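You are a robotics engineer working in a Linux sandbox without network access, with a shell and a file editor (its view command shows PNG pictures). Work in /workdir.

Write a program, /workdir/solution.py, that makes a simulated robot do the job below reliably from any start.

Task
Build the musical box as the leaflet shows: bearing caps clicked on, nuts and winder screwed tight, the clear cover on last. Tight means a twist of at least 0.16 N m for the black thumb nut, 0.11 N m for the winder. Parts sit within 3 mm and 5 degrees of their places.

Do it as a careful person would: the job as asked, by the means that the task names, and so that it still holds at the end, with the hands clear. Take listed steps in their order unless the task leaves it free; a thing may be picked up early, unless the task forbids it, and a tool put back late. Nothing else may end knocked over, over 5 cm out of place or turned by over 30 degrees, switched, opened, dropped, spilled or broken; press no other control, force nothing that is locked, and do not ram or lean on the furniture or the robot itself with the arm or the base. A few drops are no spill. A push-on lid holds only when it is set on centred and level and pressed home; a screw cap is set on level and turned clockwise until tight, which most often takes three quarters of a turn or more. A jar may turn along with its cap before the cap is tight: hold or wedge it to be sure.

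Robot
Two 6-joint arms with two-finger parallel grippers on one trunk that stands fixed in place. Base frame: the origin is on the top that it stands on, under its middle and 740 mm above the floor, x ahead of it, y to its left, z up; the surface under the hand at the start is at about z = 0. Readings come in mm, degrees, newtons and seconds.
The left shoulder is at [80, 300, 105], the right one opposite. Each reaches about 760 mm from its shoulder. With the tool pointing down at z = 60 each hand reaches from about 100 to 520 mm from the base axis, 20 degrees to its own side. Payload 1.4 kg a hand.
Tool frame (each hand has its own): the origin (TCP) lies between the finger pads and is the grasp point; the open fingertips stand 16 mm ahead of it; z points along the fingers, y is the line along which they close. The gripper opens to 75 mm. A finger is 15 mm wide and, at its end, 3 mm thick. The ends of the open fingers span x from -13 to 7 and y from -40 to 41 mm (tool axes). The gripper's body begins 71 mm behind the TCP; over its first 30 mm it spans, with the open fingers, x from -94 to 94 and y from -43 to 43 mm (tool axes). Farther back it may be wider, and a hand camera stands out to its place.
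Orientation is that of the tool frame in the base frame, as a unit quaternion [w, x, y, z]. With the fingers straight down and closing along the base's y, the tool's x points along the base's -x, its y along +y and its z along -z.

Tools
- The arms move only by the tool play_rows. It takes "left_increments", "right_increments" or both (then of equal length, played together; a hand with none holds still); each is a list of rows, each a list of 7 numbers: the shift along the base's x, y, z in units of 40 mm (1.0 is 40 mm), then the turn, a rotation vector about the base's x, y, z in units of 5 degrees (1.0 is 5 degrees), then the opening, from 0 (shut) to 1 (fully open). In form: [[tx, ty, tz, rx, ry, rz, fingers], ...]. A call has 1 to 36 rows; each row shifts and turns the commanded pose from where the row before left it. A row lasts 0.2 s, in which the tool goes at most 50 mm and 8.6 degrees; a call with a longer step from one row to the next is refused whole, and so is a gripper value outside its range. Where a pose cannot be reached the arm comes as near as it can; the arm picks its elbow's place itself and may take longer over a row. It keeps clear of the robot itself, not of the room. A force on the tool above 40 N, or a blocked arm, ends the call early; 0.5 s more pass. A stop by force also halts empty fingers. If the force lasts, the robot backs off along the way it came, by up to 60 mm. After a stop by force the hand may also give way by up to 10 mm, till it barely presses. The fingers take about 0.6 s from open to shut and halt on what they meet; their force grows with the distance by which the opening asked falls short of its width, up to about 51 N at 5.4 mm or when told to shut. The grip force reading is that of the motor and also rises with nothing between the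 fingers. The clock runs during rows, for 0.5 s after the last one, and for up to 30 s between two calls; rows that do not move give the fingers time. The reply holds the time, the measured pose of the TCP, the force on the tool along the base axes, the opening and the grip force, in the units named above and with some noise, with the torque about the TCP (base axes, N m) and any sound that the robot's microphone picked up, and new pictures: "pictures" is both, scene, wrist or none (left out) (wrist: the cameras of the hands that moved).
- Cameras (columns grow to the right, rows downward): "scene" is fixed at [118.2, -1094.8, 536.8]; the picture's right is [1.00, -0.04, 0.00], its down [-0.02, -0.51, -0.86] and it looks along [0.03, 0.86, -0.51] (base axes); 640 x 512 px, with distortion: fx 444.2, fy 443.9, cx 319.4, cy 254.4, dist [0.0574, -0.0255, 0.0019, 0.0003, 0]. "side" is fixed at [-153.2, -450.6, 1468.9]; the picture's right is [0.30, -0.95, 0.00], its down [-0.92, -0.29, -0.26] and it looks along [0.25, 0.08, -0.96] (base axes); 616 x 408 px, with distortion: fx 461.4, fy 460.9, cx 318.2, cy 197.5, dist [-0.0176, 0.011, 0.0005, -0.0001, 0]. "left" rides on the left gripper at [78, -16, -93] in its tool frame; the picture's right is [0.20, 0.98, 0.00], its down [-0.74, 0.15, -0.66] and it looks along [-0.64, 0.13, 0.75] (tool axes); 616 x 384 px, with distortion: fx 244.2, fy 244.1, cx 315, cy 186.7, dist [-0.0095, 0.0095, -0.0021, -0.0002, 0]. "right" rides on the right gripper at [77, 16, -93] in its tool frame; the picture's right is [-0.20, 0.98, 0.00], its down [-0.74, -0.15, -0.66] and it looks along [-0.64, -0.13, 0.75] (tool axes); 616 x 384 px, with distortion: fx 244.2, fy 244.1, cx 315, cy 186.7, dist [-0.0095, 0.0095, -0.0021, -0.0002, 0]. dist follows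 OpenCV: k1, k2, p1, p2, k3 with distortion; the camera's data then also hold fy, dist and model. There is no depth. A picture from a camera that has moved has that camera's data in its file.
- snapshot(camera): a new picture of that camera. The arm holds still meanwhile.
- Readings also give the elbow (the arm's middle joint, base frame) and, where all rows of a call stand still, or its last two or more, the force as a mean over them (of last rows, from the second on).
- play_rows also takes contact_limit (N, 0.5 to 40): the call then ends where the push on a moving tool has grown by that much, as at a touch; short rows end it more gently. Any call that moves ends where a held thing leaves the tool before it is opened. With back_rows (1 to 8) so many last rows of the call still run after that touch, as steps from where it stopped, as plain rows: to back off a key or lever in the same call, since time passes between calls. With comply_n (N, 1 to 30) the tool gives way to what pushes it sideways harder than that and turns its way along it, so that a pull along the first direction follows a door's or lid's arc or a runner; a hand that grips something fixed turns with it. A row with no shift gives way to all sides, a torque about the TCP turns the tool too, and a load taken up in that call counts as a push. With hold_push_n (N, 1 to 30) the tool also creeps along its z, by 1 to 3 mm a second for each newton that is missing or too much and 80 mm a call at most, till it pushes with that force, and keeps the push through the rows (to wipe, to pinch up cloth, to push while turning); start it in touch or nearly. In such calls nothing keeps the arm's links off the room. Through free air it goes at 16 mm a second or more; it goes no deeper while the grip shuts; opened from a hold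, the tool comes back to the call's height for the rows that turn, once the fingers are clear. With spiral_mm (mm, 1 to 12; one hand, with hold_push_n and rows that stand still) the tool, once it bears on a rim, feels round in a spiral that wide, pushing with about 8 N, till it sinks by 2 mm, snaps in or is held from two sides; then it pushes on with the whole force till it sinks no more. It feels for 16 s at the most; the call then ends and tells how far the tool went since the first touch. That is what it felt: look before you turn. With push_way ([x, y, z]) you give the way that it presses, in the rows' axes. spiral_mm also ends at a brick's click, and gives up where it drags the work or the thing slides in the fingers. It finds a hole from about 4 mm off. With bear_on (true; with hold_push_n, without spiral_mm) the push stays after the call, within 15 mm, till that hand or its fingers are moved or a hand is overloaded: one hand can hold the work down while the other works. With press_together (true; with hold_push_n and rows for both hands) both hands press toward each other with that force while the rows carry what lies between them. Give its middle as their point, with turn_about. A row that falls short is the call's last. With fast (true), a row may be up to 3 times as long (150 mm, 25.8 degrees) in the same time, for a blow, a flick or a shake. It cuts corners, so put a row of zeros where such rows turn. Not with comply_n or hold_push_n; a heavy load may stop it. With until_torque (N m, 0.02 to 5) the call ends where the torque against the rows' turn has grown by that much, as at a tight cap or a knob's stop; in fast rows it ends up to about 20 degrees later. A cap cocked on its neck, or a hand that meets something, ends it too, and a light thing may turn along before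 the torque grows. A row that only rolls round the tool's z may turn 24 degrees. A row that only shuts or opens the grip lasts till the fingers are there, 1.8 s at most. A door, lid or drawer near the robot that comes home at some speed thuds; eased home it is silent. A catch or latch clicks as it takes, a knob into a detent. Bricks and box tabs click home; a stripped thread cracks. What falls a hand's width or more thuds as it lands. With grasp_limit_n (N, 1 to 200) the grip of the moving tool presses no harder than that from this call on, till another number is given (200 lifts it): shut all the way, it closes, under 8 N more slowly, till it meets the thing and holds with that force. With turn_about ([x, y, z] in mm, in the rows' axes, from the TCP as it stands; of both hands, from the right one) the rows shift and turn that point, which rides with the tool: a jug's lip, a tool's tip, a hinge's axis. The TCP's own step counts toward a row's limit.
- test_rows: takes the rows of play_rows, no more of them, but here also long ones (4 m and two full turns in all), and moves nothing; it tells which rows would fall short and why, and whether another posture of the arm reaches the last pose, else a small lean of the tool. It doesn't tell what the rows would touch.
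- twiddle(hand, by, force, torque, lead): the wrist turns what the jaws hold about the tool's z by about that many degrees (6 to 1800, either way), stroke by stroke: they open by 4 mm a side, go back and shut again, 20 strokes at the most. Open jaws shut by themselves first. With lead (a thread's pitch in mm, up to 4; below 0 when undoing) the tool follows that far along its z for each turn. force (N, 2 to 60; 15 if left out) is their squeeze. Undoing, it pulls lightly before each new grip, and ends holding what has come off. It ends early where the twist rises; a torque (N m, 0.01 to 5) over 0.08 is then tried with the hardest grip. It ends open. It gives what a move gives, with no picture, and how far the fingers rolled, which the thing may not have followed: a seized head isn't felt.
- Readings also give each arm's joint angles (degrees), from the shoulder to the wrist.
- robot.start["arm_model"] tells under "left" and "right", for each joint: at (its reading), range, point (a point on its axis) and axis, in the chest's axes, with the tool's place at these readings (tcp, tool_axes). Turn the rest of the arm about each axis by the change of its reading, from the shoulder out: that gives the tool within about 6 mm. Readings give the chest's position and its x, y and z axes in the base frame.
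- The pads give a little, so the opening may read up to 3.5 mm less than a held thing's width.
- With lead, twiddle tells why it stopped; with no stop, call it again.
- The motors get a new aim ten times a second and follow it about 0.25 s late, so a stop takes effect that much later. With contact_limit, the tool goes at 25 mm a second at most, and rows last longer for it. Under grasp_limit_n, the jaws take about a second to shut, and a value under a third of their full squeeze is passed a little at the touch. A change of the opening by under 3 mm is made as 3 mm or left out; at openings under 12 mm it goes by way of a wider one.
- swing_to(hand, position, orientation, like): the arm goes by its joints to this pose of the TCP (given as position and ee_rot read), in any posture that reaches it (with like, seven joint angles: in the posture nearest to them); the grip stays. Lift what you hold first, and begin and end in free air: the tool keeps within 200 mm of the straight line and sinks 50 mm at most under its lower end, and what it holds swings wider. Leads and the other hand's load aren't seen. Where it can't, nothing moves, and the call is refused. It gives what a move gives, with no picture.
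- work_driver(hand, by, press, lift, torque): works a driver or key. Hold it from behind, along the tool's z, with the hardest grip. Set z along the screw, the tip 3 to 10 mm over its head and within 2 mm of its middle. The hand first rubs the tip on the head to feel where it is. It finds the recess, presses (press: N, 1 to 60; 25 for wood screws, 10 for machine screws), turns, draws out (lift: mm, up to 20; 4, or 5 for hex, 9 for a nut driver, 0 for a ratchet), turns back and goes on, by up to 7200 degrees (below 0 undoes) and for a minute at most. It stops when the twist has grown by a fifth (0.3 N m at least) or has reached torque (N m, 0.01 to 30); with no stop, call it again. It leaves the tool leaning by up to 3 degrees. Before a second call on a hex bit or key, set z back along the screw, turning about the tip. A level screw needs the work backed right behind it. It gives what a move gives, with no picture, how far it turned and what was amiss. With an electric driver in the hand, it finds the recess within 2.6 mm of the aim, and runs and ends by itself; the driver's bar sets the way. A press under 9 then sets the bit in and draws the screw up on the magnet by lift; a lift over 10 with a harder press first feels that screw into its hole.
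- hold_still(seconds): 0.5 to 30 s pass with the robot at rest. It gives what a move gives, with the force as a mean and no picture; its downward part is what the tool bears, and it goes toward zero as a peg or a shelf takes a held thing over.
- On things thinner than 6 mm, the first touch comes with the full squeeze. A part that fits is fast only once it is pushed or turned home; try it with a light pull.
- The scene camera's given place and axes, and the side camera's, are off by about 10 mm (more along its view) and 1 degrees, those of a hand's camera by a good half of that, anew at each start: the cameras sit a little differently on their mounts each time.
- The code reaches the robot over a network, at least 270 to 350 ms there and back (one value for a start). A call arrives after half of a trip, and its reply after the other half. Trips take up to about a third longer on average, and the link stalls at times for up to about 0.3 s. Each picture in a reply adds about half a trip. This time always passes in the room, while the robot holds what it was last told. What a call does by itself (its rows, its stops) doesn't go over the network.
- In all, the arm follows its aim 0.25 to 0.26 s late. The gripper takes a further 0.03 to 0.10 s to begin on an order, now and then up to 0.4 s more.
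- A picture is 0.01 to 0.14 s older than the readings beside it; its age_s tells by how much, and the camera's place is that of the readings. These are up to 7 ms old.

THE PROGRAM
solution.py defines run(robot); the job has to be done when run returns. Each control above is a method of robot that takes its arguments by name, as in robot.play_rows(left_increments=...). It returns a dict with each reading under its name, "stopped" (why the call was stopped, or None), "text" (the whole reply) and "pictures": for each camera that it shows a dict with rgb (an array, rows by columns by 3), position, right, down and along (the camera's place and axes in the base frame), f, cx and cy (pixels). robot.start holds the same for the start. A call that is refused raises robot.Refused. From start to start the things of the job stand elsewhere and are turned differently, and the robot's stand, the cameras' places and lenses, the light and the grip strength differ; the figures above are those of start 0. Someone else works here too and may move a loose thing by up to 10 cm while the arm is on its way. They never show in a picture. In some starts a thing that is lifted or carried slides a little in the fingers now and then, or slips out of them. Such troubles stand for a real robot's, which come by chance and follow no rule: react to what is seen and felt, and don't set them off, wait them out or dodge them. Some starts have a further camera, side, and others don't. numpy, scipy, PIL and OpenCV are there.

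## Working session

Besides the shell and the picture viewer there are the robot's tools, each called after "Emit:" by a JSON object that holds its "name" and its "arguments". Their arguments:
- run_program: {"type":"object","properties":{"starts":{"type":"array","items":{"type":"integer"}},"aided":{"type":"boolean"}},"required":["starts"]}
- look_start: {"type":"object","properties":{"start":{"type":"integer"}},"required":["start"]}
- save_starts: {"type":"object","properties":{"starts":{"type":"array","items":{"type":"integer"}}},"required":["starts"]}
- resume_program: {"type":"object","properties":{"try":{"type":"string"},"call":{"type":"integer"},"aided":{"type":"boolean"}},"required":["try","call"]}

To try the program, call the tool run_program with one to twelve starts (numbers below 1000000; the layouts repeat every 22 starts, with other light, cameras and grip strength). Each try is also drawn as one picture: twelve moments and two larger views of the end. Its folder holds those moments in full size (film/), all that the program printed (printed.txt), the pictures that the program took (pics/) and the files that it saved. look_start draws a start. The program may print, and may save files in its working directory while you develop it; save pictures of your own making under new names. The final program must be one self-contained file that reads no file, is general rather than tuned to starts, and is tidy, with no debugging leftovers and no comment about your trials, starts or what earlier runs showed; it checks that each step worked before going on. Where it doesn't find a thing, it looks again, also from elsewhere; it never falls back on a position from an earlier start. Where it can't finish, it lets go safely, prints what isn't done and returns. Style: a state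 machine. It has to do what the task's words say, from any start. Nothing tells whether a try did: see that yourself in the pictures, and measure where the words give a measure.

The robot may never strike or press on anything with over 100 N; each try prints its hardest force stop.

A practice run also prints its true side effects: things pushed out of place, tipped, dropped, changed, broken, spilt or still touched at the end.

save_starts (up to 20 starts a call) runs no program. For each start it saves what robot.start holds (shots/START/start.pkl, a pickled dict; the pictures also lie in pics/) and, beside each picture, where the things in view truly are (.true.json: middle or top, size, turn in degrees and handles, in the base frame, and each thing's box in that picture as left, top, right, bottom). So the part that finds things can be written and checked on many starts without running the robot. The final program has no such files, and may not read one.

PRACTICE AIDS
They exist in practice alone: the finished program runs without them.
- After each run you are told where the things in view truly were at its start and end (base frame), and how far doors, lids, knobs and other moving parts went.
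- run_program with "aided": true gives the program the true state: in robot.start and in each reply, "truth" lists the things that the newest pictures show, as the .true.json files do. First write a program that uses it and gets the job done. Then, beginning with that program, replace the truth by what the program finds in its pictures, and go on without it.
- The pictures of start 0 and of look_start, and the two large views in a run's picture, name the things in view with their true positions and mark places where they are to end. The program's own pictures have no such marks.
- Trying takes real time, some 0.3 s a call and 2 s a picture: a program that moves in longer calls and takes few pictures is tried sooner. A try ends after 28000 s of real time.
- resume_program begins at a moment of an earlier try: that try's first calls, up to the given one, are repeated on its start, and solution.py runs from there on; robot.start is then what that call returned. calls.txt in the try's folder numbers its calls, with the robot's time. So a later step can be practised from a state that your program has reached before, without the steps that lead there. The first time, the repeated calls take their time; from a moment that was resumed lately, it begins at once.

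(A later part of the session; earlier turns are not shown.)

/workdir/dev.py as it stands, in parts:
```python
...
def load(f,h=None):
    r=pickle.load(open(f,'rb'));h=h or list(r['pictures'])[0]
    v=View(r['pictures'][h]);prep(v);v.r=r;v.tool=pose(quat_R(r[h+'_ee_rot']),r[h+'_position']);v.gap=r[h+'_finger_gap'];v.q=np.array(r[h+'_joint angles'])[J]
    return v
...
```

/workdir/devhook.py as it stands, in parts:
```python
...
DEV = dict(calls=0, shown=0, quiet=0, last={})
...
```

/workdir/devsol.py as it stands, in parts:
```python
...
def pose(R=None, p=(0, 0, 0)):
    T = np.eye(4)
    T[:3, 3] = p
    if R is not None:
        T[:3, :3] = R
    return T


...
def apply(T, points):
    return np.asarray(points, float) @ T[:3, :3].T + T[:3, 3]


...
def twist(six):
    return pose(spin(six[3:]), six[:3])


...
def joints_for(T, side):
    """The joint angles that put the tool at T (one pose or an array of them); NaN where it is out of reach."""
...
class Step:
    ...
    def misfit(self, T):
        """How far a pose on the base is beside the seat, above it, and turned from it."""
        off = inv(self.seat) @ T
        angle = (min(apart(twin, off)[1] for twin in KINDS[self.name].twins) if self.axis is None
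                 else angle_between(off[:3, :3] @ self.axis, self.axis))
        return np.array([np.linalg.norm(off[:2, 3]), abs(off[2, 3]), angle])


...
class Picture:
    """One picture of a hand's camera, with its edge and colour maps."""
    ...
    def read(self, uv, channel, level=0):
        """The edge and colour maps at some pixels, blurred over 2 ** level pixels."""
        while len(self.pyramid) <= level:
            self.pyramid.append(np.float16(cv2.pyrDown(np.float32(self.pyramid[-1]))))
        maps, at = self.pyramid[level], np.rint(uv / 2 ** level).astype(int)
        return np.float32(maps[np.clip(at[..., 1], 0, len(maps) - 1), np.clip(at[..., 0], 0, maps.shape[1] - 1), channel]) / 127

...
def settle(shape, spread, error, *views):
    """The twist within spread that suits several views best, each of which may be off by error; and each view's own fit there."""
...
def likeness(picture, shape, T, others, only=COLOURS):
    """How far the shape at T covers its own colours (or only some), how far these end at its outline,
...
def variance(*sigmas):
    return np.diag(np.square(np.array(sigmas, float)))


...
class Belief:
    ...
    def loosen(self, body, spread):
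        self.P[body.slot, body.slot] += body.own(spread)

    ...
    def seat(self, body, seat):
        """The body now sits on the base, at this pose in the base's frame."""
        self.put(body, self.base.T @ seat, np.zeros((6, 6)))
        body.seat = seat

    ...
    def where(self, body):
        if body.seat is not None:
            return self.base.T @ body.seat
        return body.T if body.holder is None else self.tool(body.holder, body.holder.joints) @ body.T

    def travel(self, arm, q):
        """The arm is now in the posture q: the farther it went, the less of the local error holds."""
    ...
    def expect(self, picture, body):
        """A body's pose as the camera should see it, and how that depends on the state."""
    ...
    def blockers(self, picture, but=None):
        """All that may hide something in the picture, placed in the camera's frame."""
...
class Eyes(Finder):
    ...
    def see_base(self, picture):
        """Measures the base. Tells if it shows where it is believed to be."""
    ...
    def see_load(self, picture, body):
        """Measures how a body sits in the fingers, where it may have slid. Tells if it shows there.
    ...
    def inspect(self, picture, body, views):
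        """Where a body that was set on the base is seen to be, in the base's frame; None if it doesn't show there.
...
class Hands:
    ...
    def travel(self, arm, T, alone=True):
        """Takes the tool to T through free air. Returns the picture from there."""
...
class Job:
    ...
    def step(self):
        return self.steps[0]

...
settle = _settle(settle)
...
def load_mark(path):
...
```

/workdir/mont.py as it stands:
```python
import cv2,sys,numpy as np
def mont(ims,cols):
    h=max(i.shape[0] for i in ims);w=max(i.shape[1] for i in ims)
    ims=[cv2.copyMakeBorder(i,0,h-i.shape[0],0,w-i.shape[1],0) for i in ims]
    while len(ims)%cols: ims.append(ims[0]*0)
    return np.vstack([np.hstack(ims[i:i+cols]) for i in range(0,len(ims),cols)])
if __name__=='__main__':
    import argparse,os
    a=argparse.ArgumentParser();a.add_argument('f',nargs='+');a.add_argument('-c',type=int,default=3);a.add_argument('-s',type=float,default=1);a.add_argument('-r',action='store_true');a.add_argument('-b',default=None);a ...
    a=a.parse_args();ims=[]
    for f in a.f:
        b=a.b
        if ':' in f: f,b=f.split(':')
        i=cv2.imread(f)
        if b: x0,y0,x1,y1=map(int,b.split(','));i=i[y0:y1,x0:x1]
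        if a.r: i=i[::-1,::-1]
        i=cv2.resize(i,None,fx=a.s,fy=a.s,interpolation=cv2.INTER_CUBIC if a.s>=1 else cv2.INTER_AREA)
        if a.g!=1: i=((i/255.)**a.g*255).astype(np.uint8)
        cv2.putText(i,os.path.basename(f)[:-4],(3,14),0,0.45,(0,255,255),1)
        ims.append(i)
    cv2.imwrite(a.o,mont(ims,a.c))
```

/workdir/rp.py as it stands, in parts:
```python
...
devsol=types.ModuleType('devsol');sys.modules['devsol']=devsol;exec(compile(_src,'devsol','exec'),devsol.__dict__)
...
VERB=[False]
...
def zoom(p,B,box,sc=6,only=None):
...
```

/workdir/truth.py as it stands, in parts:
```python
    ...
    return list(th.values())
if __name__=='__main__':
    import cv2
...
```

View /workdir/v/a.png

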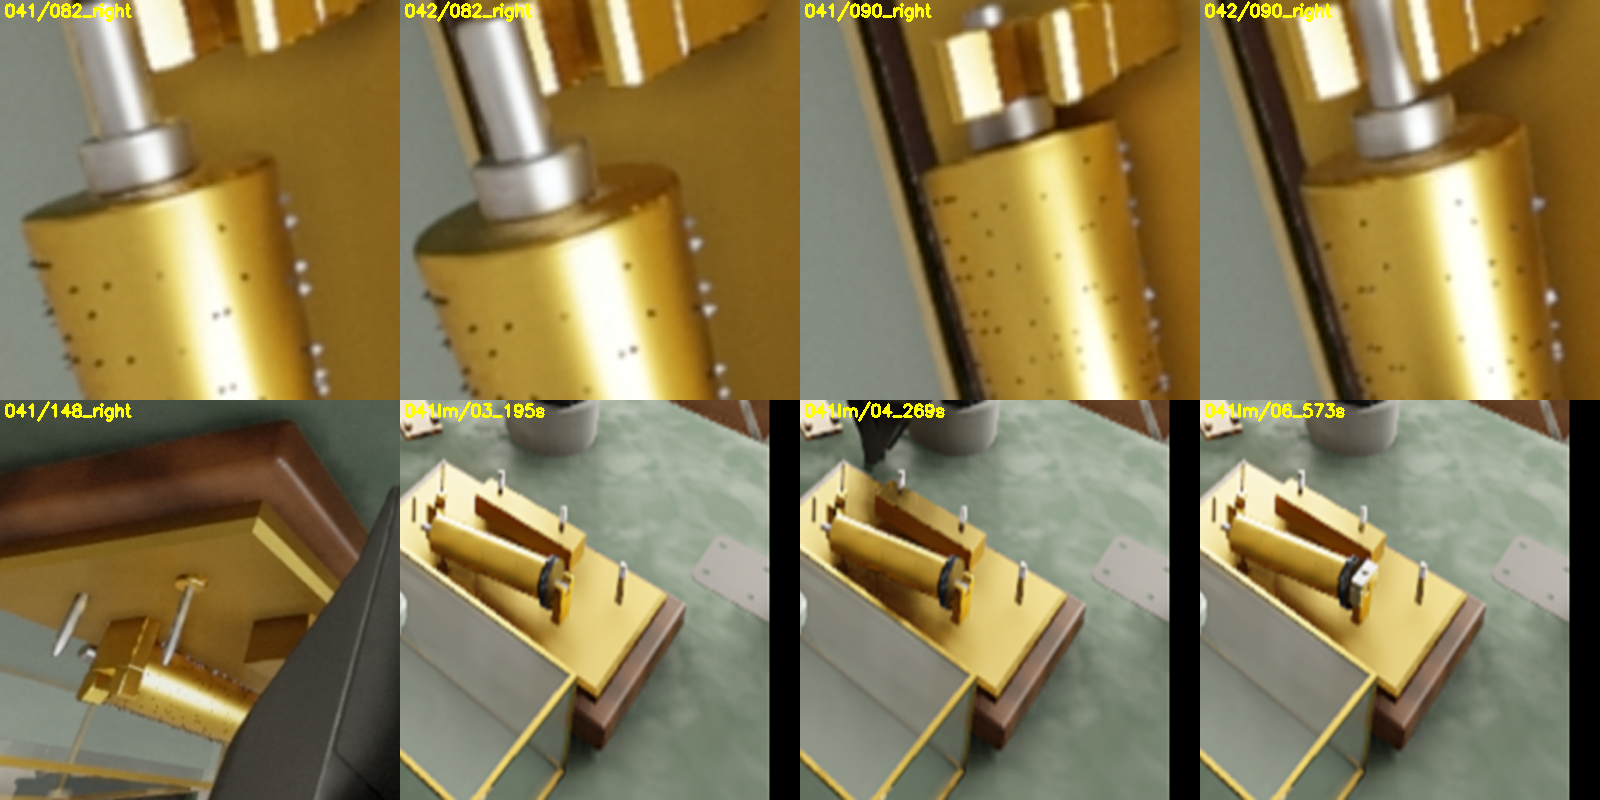

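```bash
cd /workdir && cat rp.py; sed -n 1,95p src/d_vision.py; ls runs/042_start109/marks | head -14 | tr '\n' ' '; cat runs/041_start109/pics/082_right.json
```

```text
# replay helpers: exec(open('rp.py').read())
import glob,os,pickle,sys
_src=''.join(open(f).read() for f in sorted(glob.glob('/workdir/src/[a-y]_*.py')))+open('/workdir/devhook.py').read()
import types
devsol=types.ModuleType('devsol');sys.modules['devsol']=devsol;exec(compile(_src,'devsol','exec'),devsol.__dict__)
globals().update({k:v for k,v in devsol.__dict__.items() if not k.startswith('__')})
devsol.log=lambda *a:print(*a) if VERB[0] else None
devsol.show=lambda *a,**k:None
VERB=[False]
def rec(run,n):
    name,k,r=pickle.load(open(f'/workdir/runs/{run}/rec/{n:04d}.pkl','rb'))
    r['pictures']={h:{**p,'rgb':cv2.imdecode(p['rgb'],1)} for h,p in r['pictures'].items()};return r
def job_at(run,n):
    ms=sorted(glob.glob(f'/workdir/runs/{run}/marks/*.pkl'),key=os.path.getmtime);m=[f for f in ms if int(os.path.basename(f)[:4])<=n][-1]
    return load_mark(m)
def pic(job,run,n):
    r=rec(run,n);h=list(r['pictures'])[0];arm=[a for a in job.arms if a.name==h][0]
    for a in job.arms: a.note(r)
    return Picture(r['pictures'][h],arm)
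def crop(picture,items,r=None,size=400,text=''):
    uv=picture.pixels(apply(items[0][1],items[0][0].corners));c=(uv.max(0)+uv.min(0))/2;r=r or float(np.clip((uv.max(0)-uv.min(0)).max()*.75,45,260));sc=size/2/r
    A=np.array([[sc,0,size/2-sc*c[0]],[0,sc,size/2-sc*c[1]]])
    im=cv2.warpAffine(picture.rgb[:,:,::-1],A,(size,size),flags=cv2.INTER_CUBIC);im=((im/255.)**.8*255).astype(np.uint8)
    for (sh,T,*o),col in zip(items,[(255,0,255),(0,255,255),(0,0,255),(255,128,0)]*9):
        if o and o[0] is None: continue
        for u,v in Outline(picture,sh,T,o[0] if o else ()).uv@A[:,:2].T+A[:,2]: cv2.circle(im,(int(u+.5),int(v+.5)),0,col,-1)
    cv2.putText(im,text,(4,14),0,.5,(0,255,255),1);return im
from mont import mont
class Stop(BaseException): pass
class Replay:
    """Feeds recorded replies; raises Stop after the picture of call `until` was used."""
    Refused=type('Refused',(Exception,),{})
    def __init__(s,run,n,until): s.run,s.n,s.until=run,n,until
    def test_rows(s,**k): return {'text':''}
    def play_rows(s,**k):
        if s.n>=s.until: raise Stop
        s.n+=1
        while not os.path.exists(f'/workdir/runs/{s.run}/rec/{s.n:04d}.pkl'): s.n+=1
        devsol.DEV['calls']=s.n;return rec(s.run,s.n)
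def replay(run,frm,until):
    ms=sorted(glob.glob(f'/workdir/runs/{run}/marks/*.pkl'),key=os.path.getmtime);m=[f for f in ms if int(os.path.basename(f)[:4])<=frm][-1]
    job=load_mark(m);name=os.path.basename(m)[:-4];n=int(name[:4]);R=Replay(run,n,until);devsol.mark=lambda *a:None
    k=n
    while k>0 and not os.path.exists(f'/workdir/runs/{run}/rec/{k:04d}.pkl'): k-=1
    for a in job.arms:
        a.robot=R
        if k: a.note(rec(run,k))
    try: job.run(State[name[5:].upper()])
    except Stop: pass
    return job
def overlay(p,B,sc=2,only=None):
    im=cv2.resize(p.rgb[:,:,::-1],None,fx=sc,fy=sc,interpolation=cv2.INTER_CUBIC);im=((im/255.)**.8*255).astype(np.uint8)
    for b in B.bodies:
        if b.T is not None and b.name!='leaflet' and (only is None or b.name in only):
            T,H=B.expect(p,b)
            for u,v in (Outline(p,b.shape,T,B.blockers(p,b)).uv+.5)*sc: cv2.circle(im,(int(u),int(v)),0,(255,0,255) if b is B.base else (0,0,255) if b.holder else (255,255,0),-1)
    return im
def zoom(p,B,box,sc=6,only=None):
    x0,y0,x1,y1=box
    im=cv2.resize(p.rgb[y0:y1,x0:x1,::-1],None,fx=sc,fy=sc,interpolation=cv2.INTER_CUBIC);im=((im/255.)**.8*255).astype(np.uint8)
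    for b in B.bodies:
        if b.T is not None and b.name!='leaflet' and (only is None or b.name in only):
            T,H=B.expect(p,b)
            for u,v in (Outline(p,b.shape,T,B.blockers(p,b)).uv+.5-(x0,y0))*sc: cv2.circle(im,(int(u),int(v)),1,(255,0,255) if b is B.base else (0,255,0) if b.holder else (255,255,0),-1)
    return im


# ---------------------------------------------------------------- pictures

COLOURS = ["table", "black", "steel", "white", "brass", "walnut", "blue", "red", "copper", "pine", "wire"]


def ramp(value, low, high):
    return np.clip((value - low) / (high - low), 0, 1)


def channel_of(colour):
    return 8 + COLOURS.index(colour)


class Picture:
    """One picture of a hand's camera, with its edge and colour maps."""

    def __init__(self, data, arm):
        self.arm, self.joints, self.gap, self.load = arm, arm.joints, arm.gap, arm.load
        self.rgb = np.asarray(data["rgb"])
        self.height, self.width = self.rgb.shape[:2]
        self.K = np.array([[data["f"], 0, data["cx"]], [0, data.get("fy", data["f"]), data["cy"]], [0, 0, 1]], float)
        self.dist = np.array(data.get("dist", np.zeros(5)), float)
        smooth = cv2.GaussianBlur(np.float32(self.rgb / 255) ** 0.75 * 255, (0, 0), 0.7)
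        gx, gy = cv2.Scharr(smooth, cv2.CV_32F, 1, 0), cv2.Scharr(smooth, cv2.CV_32F, 0, 1)
        self.slopes = [np.int16(np.rint(g)) for g in (gx, gy)]
        self.grain = 0.5 + 2.0 * float(np.percentile(np.linalg.norm(gx[::4, ::4] / 32, axis=2), 30))
        self.pyramid = [np.dstack([np.int8(np.rint(127 * maps)) for maps in (self.edge_maps(gx / 32, gy / 32), self.colour_maps())])]
        self.colour = self.pyramid[0][..., 8:]

    def colour_maps(self):
        """How much each pixel looks like each material; the green table sets the white balance."""
        log = np.log(cv2.GaussianBlur(np.float32(self.rgb), (0, 0), 0.8) + 8)
        red, blue = log[..., 0] - log[..., 1], log[..., 2] - log[..., 1]
        green = (red < -0.09) & (red > -0.4) & (blue < 0) & (blue > -0.3) & (log[..., 1] > 3.7)
        r0, b0, l0 = (float(np.median(v[green])) for v in (red, blue, log[..., 1])) if green.mean() > 0.02 else (-0.2, -0.11, 4.7)
        red, blue, light = red - r0, blue - b0, log[..., 1] - l0
        thing = np.maximum(ramp(red / -r0, 0.3, 0.65), ramp(np.abs(blue), 0.15, 0.25))
        grey = thing * ramp(-red, -0.38, -0.3) * ramp(blue, -0.12, -0.02) * ramp(-blue, -0.35, -0.25)
        warm = ramp(red, 0.12, 0.22)
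        maps = {"table": (1 - thing) * ramp(light, -1.3, -0.9),
                "black": grey * ramp(-light, 0.3, 0.55),
                "steel": grey * ramp(light, -0.75, -0.45),
                "white": grey * ramp(light, 0.2, 0.42),
                "brass": warm * ramp(-blue - 1.2 * (red - 0.2), 0.08, 0.22),
                "walnut": ramp(red, 0.32, 0.45) * ramp(blue + 0.7 * red, -0.05, 0.08),
                "blue": ramp(blue, 0.25, 0.4),
                "red": ramp(red + blue, 0.35, 0.6) * ramp(red, 0.65, 0.85),
                "copper": ramp(red, 0.5, 0.62) * ramp(-blue, 0.15, 0.3),
                "pine": warm * ramp(-blue, 0.03, 0.1) * ramp(blue, -0.6, -0.42) * ramp(-red, -0.58, -0.48)}
        broad = cv2.morphologyEx(cv2.blur(maps["brass"], (3, 3)), cv2.MORPH_OPEN, np.ones((15, 15), np.uint8))
        maps["wire"] = np.maximum(0, maps["brass"] - 1.5 * cv2.dilate(broad, np.ones((7, 7), np.uint8)))
        return np.stack([maps[name] for name in COLOURS], -1)

    def edge_maps(self, gx, gy):
        """Edges by their direction, in 8 channels."""
        xx, yy, xy = (np.einsum("ijk,ijk->ij", a, b) for a, b in ((gx, gx), (gy, gy), (gx, gy)))
        total = xx + yy + 1e-6
        strength = total / (total + (3 * self.grain) ** 2)
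        c, s = (xx - yy) / total, 2 * xy / total
        along = [np.maximum(0, c * math.cos(k * math.pi / 4) + s * math.sin(k * math.pi / 4)) for k in range(8)]
        edges = np.stack([strength * a * a * a for a in along], -1)
        return cv2.GaussianBlur(edges - cv2.blur(edges, (21, 21)), (0, 0), 0.8)

    def read(self, uv, channel, level=0):
        """The edge and colour maps at some pixels, blurred over 2 ** level pixels."""
        while len(self.pyramid) <= level:
            self.pyramid.append(np.float16(cv2.pyrDown(np.float32(self.pyramid[-1]))))
        maps, at = self.pyramid[level], np.rint(uv / 2 ** level).astype(int)
        return np.float32(maps[np.clip(at[..., 1], 0, len(maps) - 1), np.clip(at[..., 0], 0, maps.shape[1] - 1), channel]) / 127

    def silhouette(self, shape, T, whole=False):
        """1 for the pixels that a shape's solids cover, or else its whole hull; the shape is at T in the camera's frame."""
        image = np.zeros((self.height, self.width), np.uint8)
        for points in [shape.probes] if whole else [np.vstack([solid, shape.points[shape.owner == k]]) for k, solid in enumerate(shape.solids)]:
            points = apply(T, points)
            if (points[:, 2] > 5).sum() > 2:
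                cv2.fillConvexPoly(image, cv2.convexHull(np.int32(self.pixels(points[points[:, 2] > 5]) * 8)), 1, shift=3)
        return image

    def pixels(self, points):
        """Where points in the camera's frame show."""
        depth = np.maximum(points[..., 2], 1.0)
        x, y = np.clip(points[..., 0] / depth, -2, 2), np.clip(points[..., 1] / depth, -2, 2)
        k1, k2, p1, p2, k3 = self.dist
        r = x * x + y * y
        gain = 1 + r * (k1 + r * (k2 + r * k3))
        return np.stack([self.K[0, 0] * (x * gain + 2 * p1 * x * y + p2 * (r + 2 * x * x)) + self.K[0, 2],
                         self.K[1, 1] * (y * gain + p1 * (r + 2 * y * y) + 2 * p2 * x * y) + self.K[1, 2]], -1)

    def rays(self, uv):
        flat_rays = cv2.undistortPoints(np.asarray(uv, float).reshape(-1, 1, 2), self.K, self.dist).reshape(-1, 2)
        return np.c_[flat_rays, np.ones(len(flat_rays))]

0000_survey.pkl 0026_calibrate.pkl 0044_locate.pkl 0044_next_step.pkl 0044_plan.pkl 0054_grasp.pkl 0062_insert.pkl 0062_plan.pkl 0073_grasp.pkl 0073_locate.pkl 0073_next_step.pkl 0073_plan.pkl 0073_verify.pkl 0084_plan.pkl {"position": [186.2, 12.8, 153.4], "right": [-0.8594, 0.2105, -0.4661], "down": [-0.1807, 0.7276, 0.6617], "along": [0.4784, 0.6529, -0.5873], "f": 244.2, "cx": 315.0, "cy": 186.7, "fy": 244.1, "dist": [-0.0095, 0.0095, -0.0021, -0.0002, 0], "model": "radial", "age_s": 0.022}
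```

```bash
cd /workdir && cat > z1.py <<'E'
exec(open('rp.py').read())
def cpic(job,run,name,gap):
    j=json.load(open(f'runs/{run}/pics/{name}.json')); j['rgb']=cv2.imread(f'runs/{run}/pics/{name}.png')[:,:,::-1].copy()
    arm=[a for a in job.arms if name.endswith(a.name)][0]
    u,_,vt=np.linalg.svd(np.array([j['right'],j['down'],j['along']],float).T)
    arm.reading=pose(u@vt,j['position'])@inv(arm.mount); arm.joints=joints_for(arm.reading,arm.side); arm.gap=gap; job.belief.travel(arm,arm.joints)
    return Picture(j,arm)
if __name__=='__main__':
    VERB[0]=True
    job=load_mark('runs/042_start109/marks/0062_insert.pkl'); B=job.belief; body=job.part; R='041_start109'; ims=[]
    B.loosen(body,IN_HAND*4)
    def rep():
        T=inv(B.base.T)@B.where(body); print('   ends rel seat',[(apply(T,(x,0,0))-apply(job.step.seat,(x,0,0))).round(1) for x in (-64,64)])
    for n in ('078_right','080_right','082_right'):
        p=cpic(job,R,n,27.2); print(n, job.eyes.see_load(p,body)); rep()
        if n>'079': job.eyes.see_base(p); rep()
        ims.append(zoom(p,B,(210,0,410,300),2))
    B.seat(body,job.step.seat); p.arm.load=None; views=[]; devsol.DEV['state']='verify'; devsol.DEV['job']=job
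    for n in ('090_right','092_right','095_right'):
        p=cpic(job,R,n,34.2); seen=job.eyes.inspect(p,body,views); print(n, None if seen is None else job.step.misfit(seen))
    cv2.imwrite('v/a.png',np.hstack(ims))
E
OMP_NUM_THREADS=1 python z1.py
```

```text
    meas cylinder sup 0.63 share 0.58 surp 0.8 [0.92 0.97 0.97] [-1.16 -0.03  0.42 -0.85 -0.54  0.25]
    wide cylinder sup 0.63 share 0.58 surp 0.5 [] [-1.16 -0.03  0.44 -0.55 -0.53  0.25]
078_right True
   ends rel seat [array([-286.6, -118.2,  -13.7]), array([-166. , -287.9,   -4.3])]
    meas cylinder sup 0.62 share 0.57 surp 0.5 [0.85 0.28 0.17] [ 0.1   0.04 -0.02 -0.09  0.21 -0.06]
    wide cylinder sup 0.62 share 0.58 surp 0.1 [] [ 0.08  0.04 -0.01 -0.19  0.22 -0.06]
080_right True
   ends rel seat [array([-1.6,  0.4, 30.4]), array([-2.7,  0.4, 31.8])]
    meas base sup 0.70 share 0.32 surp 2.5 [] [ 1.27 -1.31  0.58 -0.08 -0.17 -0.06]
   ends rel seat [array([-2.6,  1.5, 29.9]), array([-3.7,  1.5, 31.4])]
    meas cylinder sup 0.56 share 0.60 surp 3.7 [0.8  0.3  0.18] [ 0.64 -0.1   1.37 -0.19 -2.06 -0.13]
    wide cylinder sup 0.60 share 0.60 surp 0.6 [] [ 0.41 -0.02 -0.84 -0.29 -5.27 -0.21]
082_right True
   ends rel seat [array([ 3.7,  2.3, 16.9]), array([ 1.5,  2.2, 21.4])]
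    meas base sup 0.68 share 0.30 surp 4.5 [] [ 0.74 -0.72 -0.6   0.02  0.05 -0.14]
    meas base sup 0.69 share 0.30 surp 0.5 [] [ 0.6  -0.81 -0.78 -0.02  0.22 -0.21]
   ends rel seat [array([ 3.1,  3.2, 17.7]), array([ 0.4,  3.1, 22.3])]
    meas base sup 0.66 share 0.37 surp 5.4 [] [-1.67  1.07  1.14  0.11 -0.12  0.22]
    meas base sup 0.66 share 0.37 surp 0.9 [] [-1.51  1.31  1.22  0.29 -0.32  0.31]
    insp [-0.84 -1.25  0.5   0.63  2.82 -1.22] [(0.54, np.float64(0.55), 0.83)]
090_right [1.51 0.5  3.07]
    meas base sup 0.71 share 0.38 surp 0.7 [] [ 1.35 -0.22  0.02 -0.02 -0.01  0.14]
    insp [-0.91 -0.87  0.73  0.16  2.82 -1.01] [(0.54, np.float64(0.54), 0.82), (0.54, np.float64(0.48), 0.8)]
092_right [1.26 0.73 2.99]
    meas base sup 0.71 share 0.38 surp 2.6 [] [-3.18  0.7  -0.35  0.26  0.62 -0.1 ]
    insp [-1.15 -0.74 -0.44 -2.38  1.78 -1.06] [(0.52, np.float64(0.52), 0.86), (0.56, np.float64(0.48), 0.81), (0.45, np.float64(0.65), 0.73)]
095_right [1.36 0.44 2.07]
```

View /workdir/v/a.png

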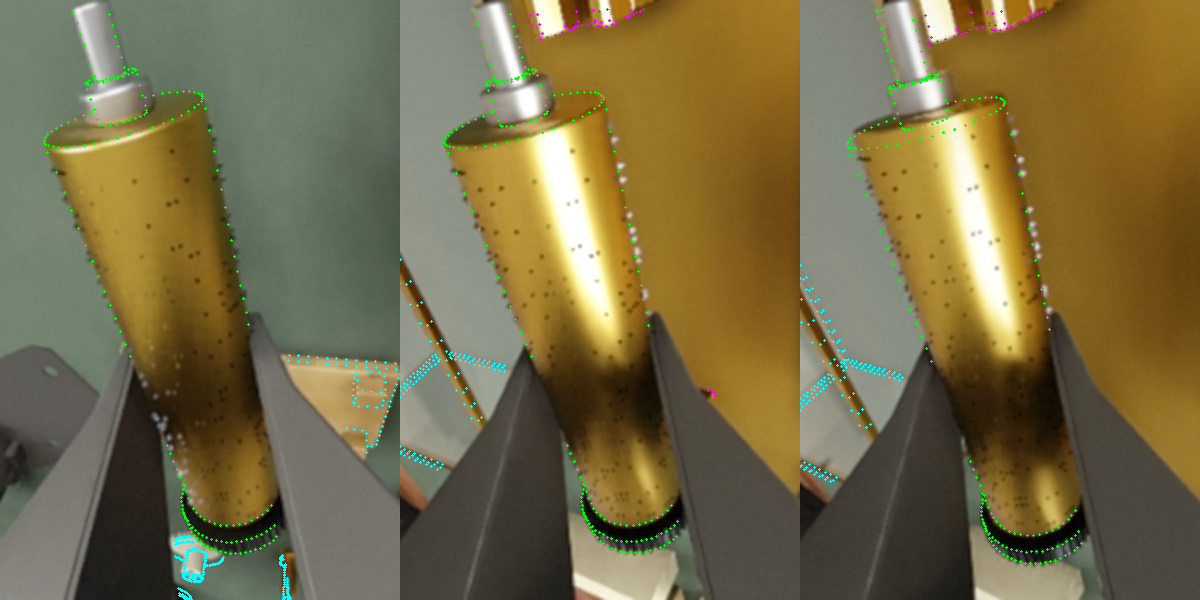

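```bash
cd /workdir && sed -n 72,95p runs/041_start109/calls.txt | tr '\n' ';'; cat > solution.py <<'E'
def run(robot):
    s = robot.start
    print({k: s[k] for k in ('t', 'right_position', 'right_ee_rot', 'right_ft_force', 'right_finger_gap', 'stopped') if k in s})
    r = robot.snapshot(camera='right')
    print([t for t in r.get('truth', []) if 'cyl' in str(t) or 'box base' in str(t)])
E
```

```text
72 150.7 s play_rows;73 152.2 s play_rows;74 153.1 s test_rows;75 155.8 s play_rows;76 156.6 s test_rows;77 160.9 s play_rows;78 164.5 s test_rows;79 165.0 s test_rows;80 165.5 s test_rows;81 169.2 s play_rows;82 171.1 s play_rows;83 172.7 s play_rows;84 174.0 s play_rows;85 176.0 s play_rows;86 177.6 s play_rows;87 178.9 s play_rows;88 180.4 s play_rows;89 183.5 s test_rows;90 184.0 s test_rows;91 189.6 s play_rows;92 191.3 s play_rows;93 193.1 s play_rows;94 194.6 s play_rows;95 196.1 s play_rows;
```

Emit:
{"name": "resume_program", "arguments": {"try": "041_start109", "call": 82, "aided": true}}

```text
start 109: the program ran to its end; ended at 172 s after 1 calls; force stops 0; side effects: none; picture: runs/043_start109/film.png
truly, at the start (base frame, mm): pinned cylinder middle [22.0, -117.0, 18.0], turned 161.0 degrees; steel comb middle [369.0, -171.0, 17.0], turned -118.0 degrees; copper clamp bar middle [423.0, -200.0, 16.0], turned -118.0 degrees; spring barrel middle [264.0, -316.0, 11.0], turned -108.0 degrees; governor wheel middle [200.0, -243.0, 9.0], turned 55.0 degrees; air brake middle [226.0, -190.0, 12.0], turned 159.0 degrees; clear cover middle [386.0, 83.0, 50.0], turned -92.0 degrees; bearing cap middle [349.0, -291.0, 5.0], turned -123.0 degrees; bearing cap middle [197.0, -318.0, 5.0], turned 36.0 degrees; black thumb nut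 middle [234.0, -100.0, 7.0], turned 109.0 degrees; black thumb nut middle [324.0, -351.0, 7.0], turned -48.0 degrees; winder middle [182.0, -107.0, 6.0], turned 170.0 degrees; key block middle [362.0, 388.0, 29.0], turned -90.0 degrees; comb rest middle [386.0, -181.0, 7.0], turned -118.0 degrees; musical box leaflet middle [569.0, -110.0, 133.0], turned -90.0 degrees; black piano key middle [308.0, 535.0, 15.0], turned -180.0 degrees
truly, at the end (base frame, mm): pinned cylinder middle [253.0, 86.0, 53.0], turned -84.0 degrees; steel comb middle [369.0, -171.0, 17.0], turned -118.0 degrees; copper clamp bar middle [423.0, -200.0, 16.0], turned -118.0 degrees; spring barrel middle [264.0, -316.0, 11.0], turned -108.0 degrees; governor wheel middle [200.0, -243.0, 9.0], turned 55.0 degrees; air brake middle [226.0, -190.0, 12.0], turned 159.0 degrees; clear cover middle [386.0, 83.0, 50.0], turned -92.0 degrees; bearing cap middle [349.0, -291.0, 5.0], turned -123.0 degrees; bearing cap middle [197.0, -318.0, 5.0], turned 36.0 degrees; black thumb nut middle [234.0, -100.0, 7.0], turned 109.0 degrees; black thumb nut middle [324.0, -351.0, 7.0], turned -48.0 degrees; winder middle [182.0, -107.0, 6.0], turned 170.0 degrees; comb rest middle [386.0, -181.0, 7.0], turned -118.0 degrees; key block middle [205.0, 388.0, 29.0], turned -90.0 degrees; black piano key middle [266.0, 535.0, 15.0], turned -180.0 degrees; black piano key middle [308.0, 535.0, 15.0], turned -180.0 degrees
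{'t': 171.1, 'right_position': [347.7, -296.3, 35.4], 'right_ee_rot': [0.347, -0.448, 0.804, 0.178], 'right_ft_force': [-0.2, 0.6, 0.7], 'right_finger_gap': 41.2, 'stopped': None}
[{'name': 'pinned cylinder', 'centre': [253.0, 86.0, 53.0], 'size': [139.0, 34.0, 34.0], 'yaw': -84.0, 'tilt': 26, 'foot_top_z': [24.0, 81.0]}]
```

```bash
cd /workdir && sed -n 54,74p runs/041_start109/calls.txt | tr '\n' ';'
```

```text
54 113.4 s test_rows;55 113.8 s test_rows;56 115.0 s test_rows;57 121.2 s play_rows;58 123.0 s play_rows;59 124.6 s play_rows;60 127.3 s play_rows;61 129.1 s play_rows;62 130.4 s play_rows;63 131.9 s play_rows;64 132.8 s test_rows;65 138.1 s play_rows;66 140.4 s play_rows;67 142.3 s play_rows;68 143.7 s play_rows;69 145.0 s play_rows;70 147.3 s play_rows;71 149.2 s play_rows;72 150.7 s play_rows;73 152.2 s play_rows;74 153.1 s test_rows;
```

Emit:
{"name": "resume_program", "arguments": {"try": "041_start109", "call": 69, "aided": true}}

```text
start 109: the program ran to its end; ended at 146 s after 1 calls; force stops 0; side effects: mb cylinder is still touched; picture: runs/044_start109/film.png
truly, at the start (base frame, mm): pinned cylinder middle [22.0, -117.0, 18.0], turned 161.0 degrees; steel comb middle [369.0, -171.0, 17.0], turned -118.0 degrees; copper clamp bar middle [423.0, -200.0, 16.0], turned -118.0 degrees; spring barrel middle [264.0, -316.0, 11.0], turned -108.0 degrees; governor wheel middle [200.0, -243.0, 9.0], turned 55.0 degrees; air brake middle [226.0, -190.0, 12.0], turned 159.0 degrees; clear cover middle [386.0, 83.0, 50.0], turned -92.0 degrees; bearing cap middle [349.0, -291.0, 5.0], turned -123.0 degrees; bearing cap middle [197.0, -318.0, 5.0], turned 36.0 degrees; black thumb nut middle [234.0, -100.0, 7.0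], turned 109.0 degrees; black thumb nut middle [324.0, -351.0, 7.0], turned -48.0 degrees; winder middle [182.0, -107.0, 6.0], turned 170.0 degrees; key block middle [362.0, 388.0, 29.0], turned -90.0 degrees; comb rest middle [386.0, -181.0, 7.0], turned -118.0 degrees; musical box leaflet middle [569.0, -110.0, 133.0], turned -90.0 degrees; black piano key middle [308.0, 535.0, 15.0], turned -180.0 degrees
truly, at the end (base frame, mm): pinned cylinder middle [251.0, 88.0, 75.0], turned -86.0 degrees; steel comb middle [369.0, -171.0, 17.0], turned -118.0 degrees; copper clamp bar middle [423.0, -200.0, 16.0], turned -118.0 degrees; spring barrel middle [264.0, -316.0, 11.0], turned -108.0 degrees; governor wheel middle [200.0, -243.0, 9.0], turned 55.0 degrees; air brake middle [226.0, -190.0, 12.0], turned 159.0 degrees; clear cover middle [386.0, 83.0, 50.0], turned -92.0 degrees; bearing cap middle [349.0, -291.0, 5.0], turned -123.0 degrees; bearing cap middle [197.0, -318.0, 5.0], turned 36.0 degrees; black thumb nut middle [234.0, -100.0, 7.0], turned 109.0 degrees; black thumb nut middle [324.0, -351.0, 7.0], turned -48.0 degrees; winder middle [182.0, -107.0, 6.0], turned 170.0 degrees; musical box base middle [225.0, 90.0, 37.0], turned -90.0 degrees; key block middle [205.0, 388.0, 29.0], turned -90.0 degrees; black piano key middle [266.0, 535.0, 15.0], turned -180.0 degrees; black piano key middle [308.0, 535.0, 15.0], turned -180.0 degrees
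{'t': 145.0, 'right_position': [245.2, 90.7, 77.1], 'right_ee_rot': [0.165, -0.683, 0.688, -0.183], 'right_ft_force': [-4.6, 2.2, 16.4], 'right_finger_gap': 27.2, 'stopped': None}
[{'name': 'pinned cylinder', 'centre': [251.0, 88.0, 75.0], 'size': [139.0, 34.0, 34.0], 'yaw': -86.0, 'tilt': 22, 'foot_top_z': [46.0, 104.0]}, {'name': 'musical box base', 'centre': [225.0, 90.0, 37.0], 'size': [260.0, 150.0, 73.0], 'yaw': -90.0, 'tilt': 0, 'foot_top_z': [0.0, 73.0]}]
```

```bash
cd /workdir && for d in runs/*; do n=$(ls $d/rec 2>/dev/null | wc -l); m=$(ls $d/marks 2>/dev/null | grep -c verify); [ $n -gt 0 ] && [ $m -gt 0 ] && echo -n "$(basename $d):$m "; done; echo; python - <<'E'
import glob,re,collections
rows=[]
for f in glob.glob('runs/0[34]*/log.txt'):
    L=open(f).read().split('\n')
    for a,b in zip(L,L[1:]):
        m=re.match(r'\s+meas (\w+) sup ([\d.]+) share ([\d.]+) surp ([\d.]+)',a); w=re.match(r'\s+wide (\w+) sup ([\d.]+) share ([\d.]+) surp ([\d.]+) \[\] \[(.*)\]',b)
        if m and w: rows.append((m[1],float(m[2]),float(m[4]),float(w[2]),float(w[4]),w[5],f[5:-8]))
print(len(rows))
for r in rows:
    if r[2]>2.8: print(r)
E
```

```text
028_start33:12 028_start35:12 028_start37:12 028_start38:12 030_start39:12 030_start40:8 030_start41:12 030_start42:12 030_start43:3 032_start43:1 033_start40:2 037_start53:1 037_start59:3 037_start75:3 038_start44:5 038_start49:5 038_start53:1 038_start54:5 038_start59:3 038_start60:2 038_start67:4 038_start75:3 042_start103:1 042_start107:12 042_start109:3 042_start111:1 042_start112:12 042_start130:2 042_start131:3 042_start153:2 
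609
('barrel', 0.79, 4.8, 0.82, 1.7, '-2.4  -3.62  1.6  -4.76 -2.32 -4.05', '042_start111')
('barrel', 0.83, 3.8, 0.84, 1.9, '-0.5  -2.11  0.09 -3.09 -0.73  1.87', '042_start111')
('cap', 0.64, 3.7, 0.7, 2.0, ' 0.05  1.   -1.3  -5.32 -0.48 -4.01', '037_start75')
('comb', 0.67, 3.0, 0.67, 2.1, ' 0.47  2.46  0.25 -1.27  0.85 -0.11', '038_start67')
('cap', 0.63, 3.0, 0.76, 0.9, ' 0.08 -2.56 -0.58 -9.04  0.18  0.03', '030_start41')
('winder', 0.71, 2.9, 0.7, 1.0, ' 0.12  2.22  2.53 -0.27 -0.03 -0.31', '030_start41')
('cap', 0.68, 3.6, 0.74, 0.9, '  0.12  -2.05   0.08 -10.7   -0.57  -0.45', '030_start42')
('winder', 0.75, 3.1, 0.75, 1.2, '-0.27  0.45  3.94 -0.34  2.33 -1.63', '042_start107')
('cap', 0.76, 3.3, 0.76, 1.1, '-0.35 -2.2  -0.19 -8.11  0.77 -0.15', '030_start40')
('cap', 0.66, 3.4, 0.67, 2.1, '-0.46 -1.56  0.7  -3.76 -0.55 -5.09', '030_start40')
('winder', 0.4, 4.0, 0.39, 2.4, ' -0.41  -7.35  -2.37 -14.26   2.62  10.83', '030_start40')
('cap', 0.75, 3.8, 0.78, 1.6, '-0.19 -3.51 -1.09 -6.01 -0.01  1.98', '042_start112')
('cap', 0.65, 3.0, 0.67, 1.5, '-0.34 -0.36  0.97  4.61 -0.73 -0.85', '042_start109')
('cap', 0.69, 4.0, 0.71, 1.4, '-0.42 -2.36  1.38 -9.84  0.28 -1.3 ', '042_start109')
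('cap', 0.56, 2.9, 0.61, 0.7, ' 0.17 -0.63  1.08 -7.88 -1.09 -0.8 ', '042_start109')
('winder', 0.54, 2.9, 0.57, 2.2, ' 0.38 -3.72  7.01 -0.49 -6.04 -0.65', '038_start60')
('bar', 0.74, 3.5, 0.77, 1.1, '-0.22 -0.87 -1.03  2.23 -0.47 -0.48', '038_start54')
('cap', 0.47, 3.2, 0.51, 0.9, ' 0.1  -1.51  0.12 -7.16 -0.28 -1.95', '030_start43')
('cap', 0.51, 2.9, 0.53, 1.5, ' 0.16 -0.43 -1.03 -8.42  0.69  0.4 ', '030_start43')
('cap', 0.73, 3.6, 0.7, 1.1, '-0.3  -1.56  0.23 -9.68  0.46 -1.2 ', '030_start39')
('cap', 0.74, 3.6, 0.75, 1.2, '-0.34 -1.5  -0.38 -8.92  0.73 -1.22', '030_start39')
('cap', 0.66, 3.2, 0.66, 1.0, ' 0.04  1.84 -0.03  1.25  1.79  2.03', '030_start39')
('cylinder', 0.6, 3.8, 0.62, 0.5, ' 0.03 -0.1  -0.26  0.51 -3.58 -0.19', '042_start130')
('cylinder', 0.59, 3.4, 0.59, 1.2, ' 0.08 -0.25  2.98 -0.55 -1.83  0.65', '037_start59')
('cap', 0.64, 2.9, 0.47, 2.1, '  0.91  -4.79   1.71 -20.4   -2.08   9.2 ', '037_start59')
```

```bash
cd /workdir && cat > z2.py <<'E'
exec(open('z1.py').read().split("if __name__")[0])
WIDE=variance(4,1.5,6,5,5,5)
def both(job,body,views):
    out=[]
    for sp in (ON_BASE,WIDE):
        move,fits=settle(body.shape,body.own(sp),VIEW_ERROR/3,*views)
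        out.append((np.mean([f.support for f in fits]),np.mean([likeness(f.picture,body.shape,f.T,f.others)[0] for f in fits]),job.step.misfit(body.seat@twist(move))))
    return '  '.join('sup %.2f lk %.2f %s'%(a,b,c.round(1)) for a,b,c in out)
job=load_mark('runs/042_start109/marks/0073_verify.pkl'); B=job.belief; body=job.part; views=[]
for n in ('090_right','092_right','095_right'):
    p=cpic(job,'041_start109',n,34.2); job.eyes.see_base(p); views.append((p,B.expect(p,body)[0],B.blockers(p,body))); print('BAD',n,both(job,body,views),'| alone',both(job,body,views[-1:]))
for m in sorted(glob.glob('runs/*/marks/*_verify.pkl')):
    run=m.split('/')[1]; n=int(os.path.basename(m)[:4])
    try:
        job=load_mark(m); body=job.part
        if body.name not in sys.argv[1:]: continue
        p=pic(job,run,n); B=job.belief; job.eyes.see_base(p)
        print(run,body.name,both(job,body,[(p,B.expect(p,body)[0],B.blockers(p,body))]))
    except Exception as e: pass
E
OMP_NUM_THREADS=1 python z2.py cylinder cover
```

```text
BAD 090_right sup 0.55 lk 0.84 [1.5 0.8 2.8]  sup 0.76 lk 0.86 [5.9 4.6 7. ] | alone sup 0.55 lk 0.84 [1.5 0.8 2.8]  sup 0.76 lk 0.86 [5.9 4.6 7. ]
BAD 092_right sup 0.55 lk 0.81 [1.3 0.9 2.8]  sup 0.65 lk 0.84 [5.1 3.5 5.2] | alone sup 0.58 lk 0.79 [0.4 1.4 1.8]  sup 0.50 lk 0.81 [2.8 5.6 9.9]
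BAD 095_right sup 0.52 lk 0.79 [1.4 0.4 1.7]  sup 0.70 lk 0.80 [6.6 5.9 8.4] | alone sup 0.64 lk 0.75 [ 2.3  3.1 10.3]  sup 0.65 lk 0.76 [4.1 4.3 9.3]
028_start33 cylinder sup 0.58 lk 0.56 [0.6 1.1 0.4]  sup 0.49 lk 0.56 [3.8 0.2 3.1]
028_start33 cover sup 0.66 lk 0.60 [0.5 0.4 0.1]  sup 0.66 lk 0.57 [0.6 0.4 0.1]
028_start35 cylinder sup 0.50 lk 0.91 [0.8 3.2 3.3]  sup 0.43 lk 0.89 [8.1 7.1 3.8]
028_start35 cover sup 0.69 lk 0.57 [0.5 0.  0.2]  sup 0.69 lk 0.56 [0.5 0.  0.2]
028_start37 cylinder sup 0.52 lk 0.83 [0.5 7.9 2.3]  sup 0.54 lk 0.79 [ 4.  15.5  1.7]
028_start37 cover sup 0.66 lk 0.58 [0.9 0.3 0.3]  sup 0.65 lk 0.60 [1.  0.3 0.3]
028_start38 cylinder sup 0.68 lk 0.77 [0.4 0.  0.3]  sup 0.48 lk 0.92 [10.9  2.5  7.7]
028_start38 cover sup 0.68 lk 0.73 [0.7 0.4 0.3]  sup 0.68 lk 0.72 [0.8 0.4 0.3]
030_start39 cylinder sup 0.65 lk 0.88 [0.6 0.3 0.3]  sup 0.45 lk 0.85 [10.9  1.4  0.5]
030_start39 cover sup 0.63 lk 0.56 [0.8 0.9 0.5]  sup 0.63 lk 0.58 [0.9 0.9 0.6]
030_start40 cylinder sup 0.63 lk 0.84 [0.8 0.6 0.7]  sup 0.60 lk 0.82 [0.9 0.1 0.5]
030_start41 cylinder sup 0.62 lk 0.86 [0.8 0.7 0.3]  sup 0.48 lk 0.92 [3.1 0.3 6. ]
030_start41 cover sup 0.70 lk 0.63 [0.3 0.1 0.2]  sup 0.70 lk 0.61 [0.4 0.1 0.2]
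030_start42 cylinder sup 0.49 lk 0.87 [1.2 2.8 2.7]  sup 0.48 lk 0.88 [0.3 6.4 6.6]
030_start42 cover sup 0.73 lk 0.61 [0.7 0.1 0.2]  sup 0.73 lk 0.66 [0.8 0.1 0.2]
030_start43 cylinder sup 0.63 lk 0.79 [0.9 0.3 0.2]  sup 0.63 lk 0.79 [3.4 3.9 4.4]
037_start59 cylinder sup 0.68 lk 0.85 [0.5 0.1 0.6]  sup 0.68 lk 0.82 [0.7 0.2 0.6]
038_start44 cylinder sup 0.69 lk 0.90 [0.9 2.5 3.2]  sup 0.64 lk 0.90 [1.  1.2 1. ]
038_start49 cover sup 0.71 lk 0.62 [0.8 0.4 0.3]  sup 0.71 lk 0.61 [0.9 0.4 0.3]
038_start54 cylinder sup 0.69 lk 0.85 [105.   24.   10.4]  sup 0.35 lk 0.79 [107.6  32.3  13.1]
038_start54 cover sup 0.69 lk 0.58 [0.3 0.  0.3]  sup 0.69 lk 0.58 [0.3 0.  0.3]
038_start59 cylinder sup 0.50 lk 0.80 [2.1 9.7 1.3]  sup 0.61 lk 0.82 [5.5 2.7 1.2]
042_start103 cylinder sup 0.60 lk 0.82 [0.9 0.5 1.1]  sup 0.50 lk 0.77 [ 1.4 15.3  1.9]
042_start107 cylinder sup 0.72 lk 0.84 [1.2 0.9 0.3]  sup 0.71 lk 0.85 [1.4 1.  0.2]
042_start107 cover sup 0.66 lk 0.59 [0.6 0.2 0.3]  sup 0.67 lk 0.59 [0.6 0.2 0.3]
042_start109 cylinder sup 0.68 lk 0.84 [0.7 1.1 0.3]  sup 0.65 lk 0.81 [0.9 0.8 0.1]
042_start112 cylinder sup 0.66 lk 0.78 [1.1 1.  0.3]  sup 0.60 lk 0.77 [3.9 4.6 5.3]
042_start112 cover sup 0.69 lk 0.70 [0.6 0.3 0.1]  sup 0.69 lk 0.71 [0.7 0.3 0.1]
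042_start130 cylinder sup 0.61 lk 0.76 [0.8 0.9 0.3]  sup 0.54 lk 0.76 [4.1 0.4 2.9]
042_start131 cylinder sup 0.65 lk 0.83 [0.9 0.1 0.2]  sup 0.66 lk 0.85 [1.2 0.  0.3]
042_start153 cylinder sup 0.66 lk 0.76 [0.7 0.1 0.3]  sup 0.67 lk 0.75 [0.9 0.2 0.2]
```

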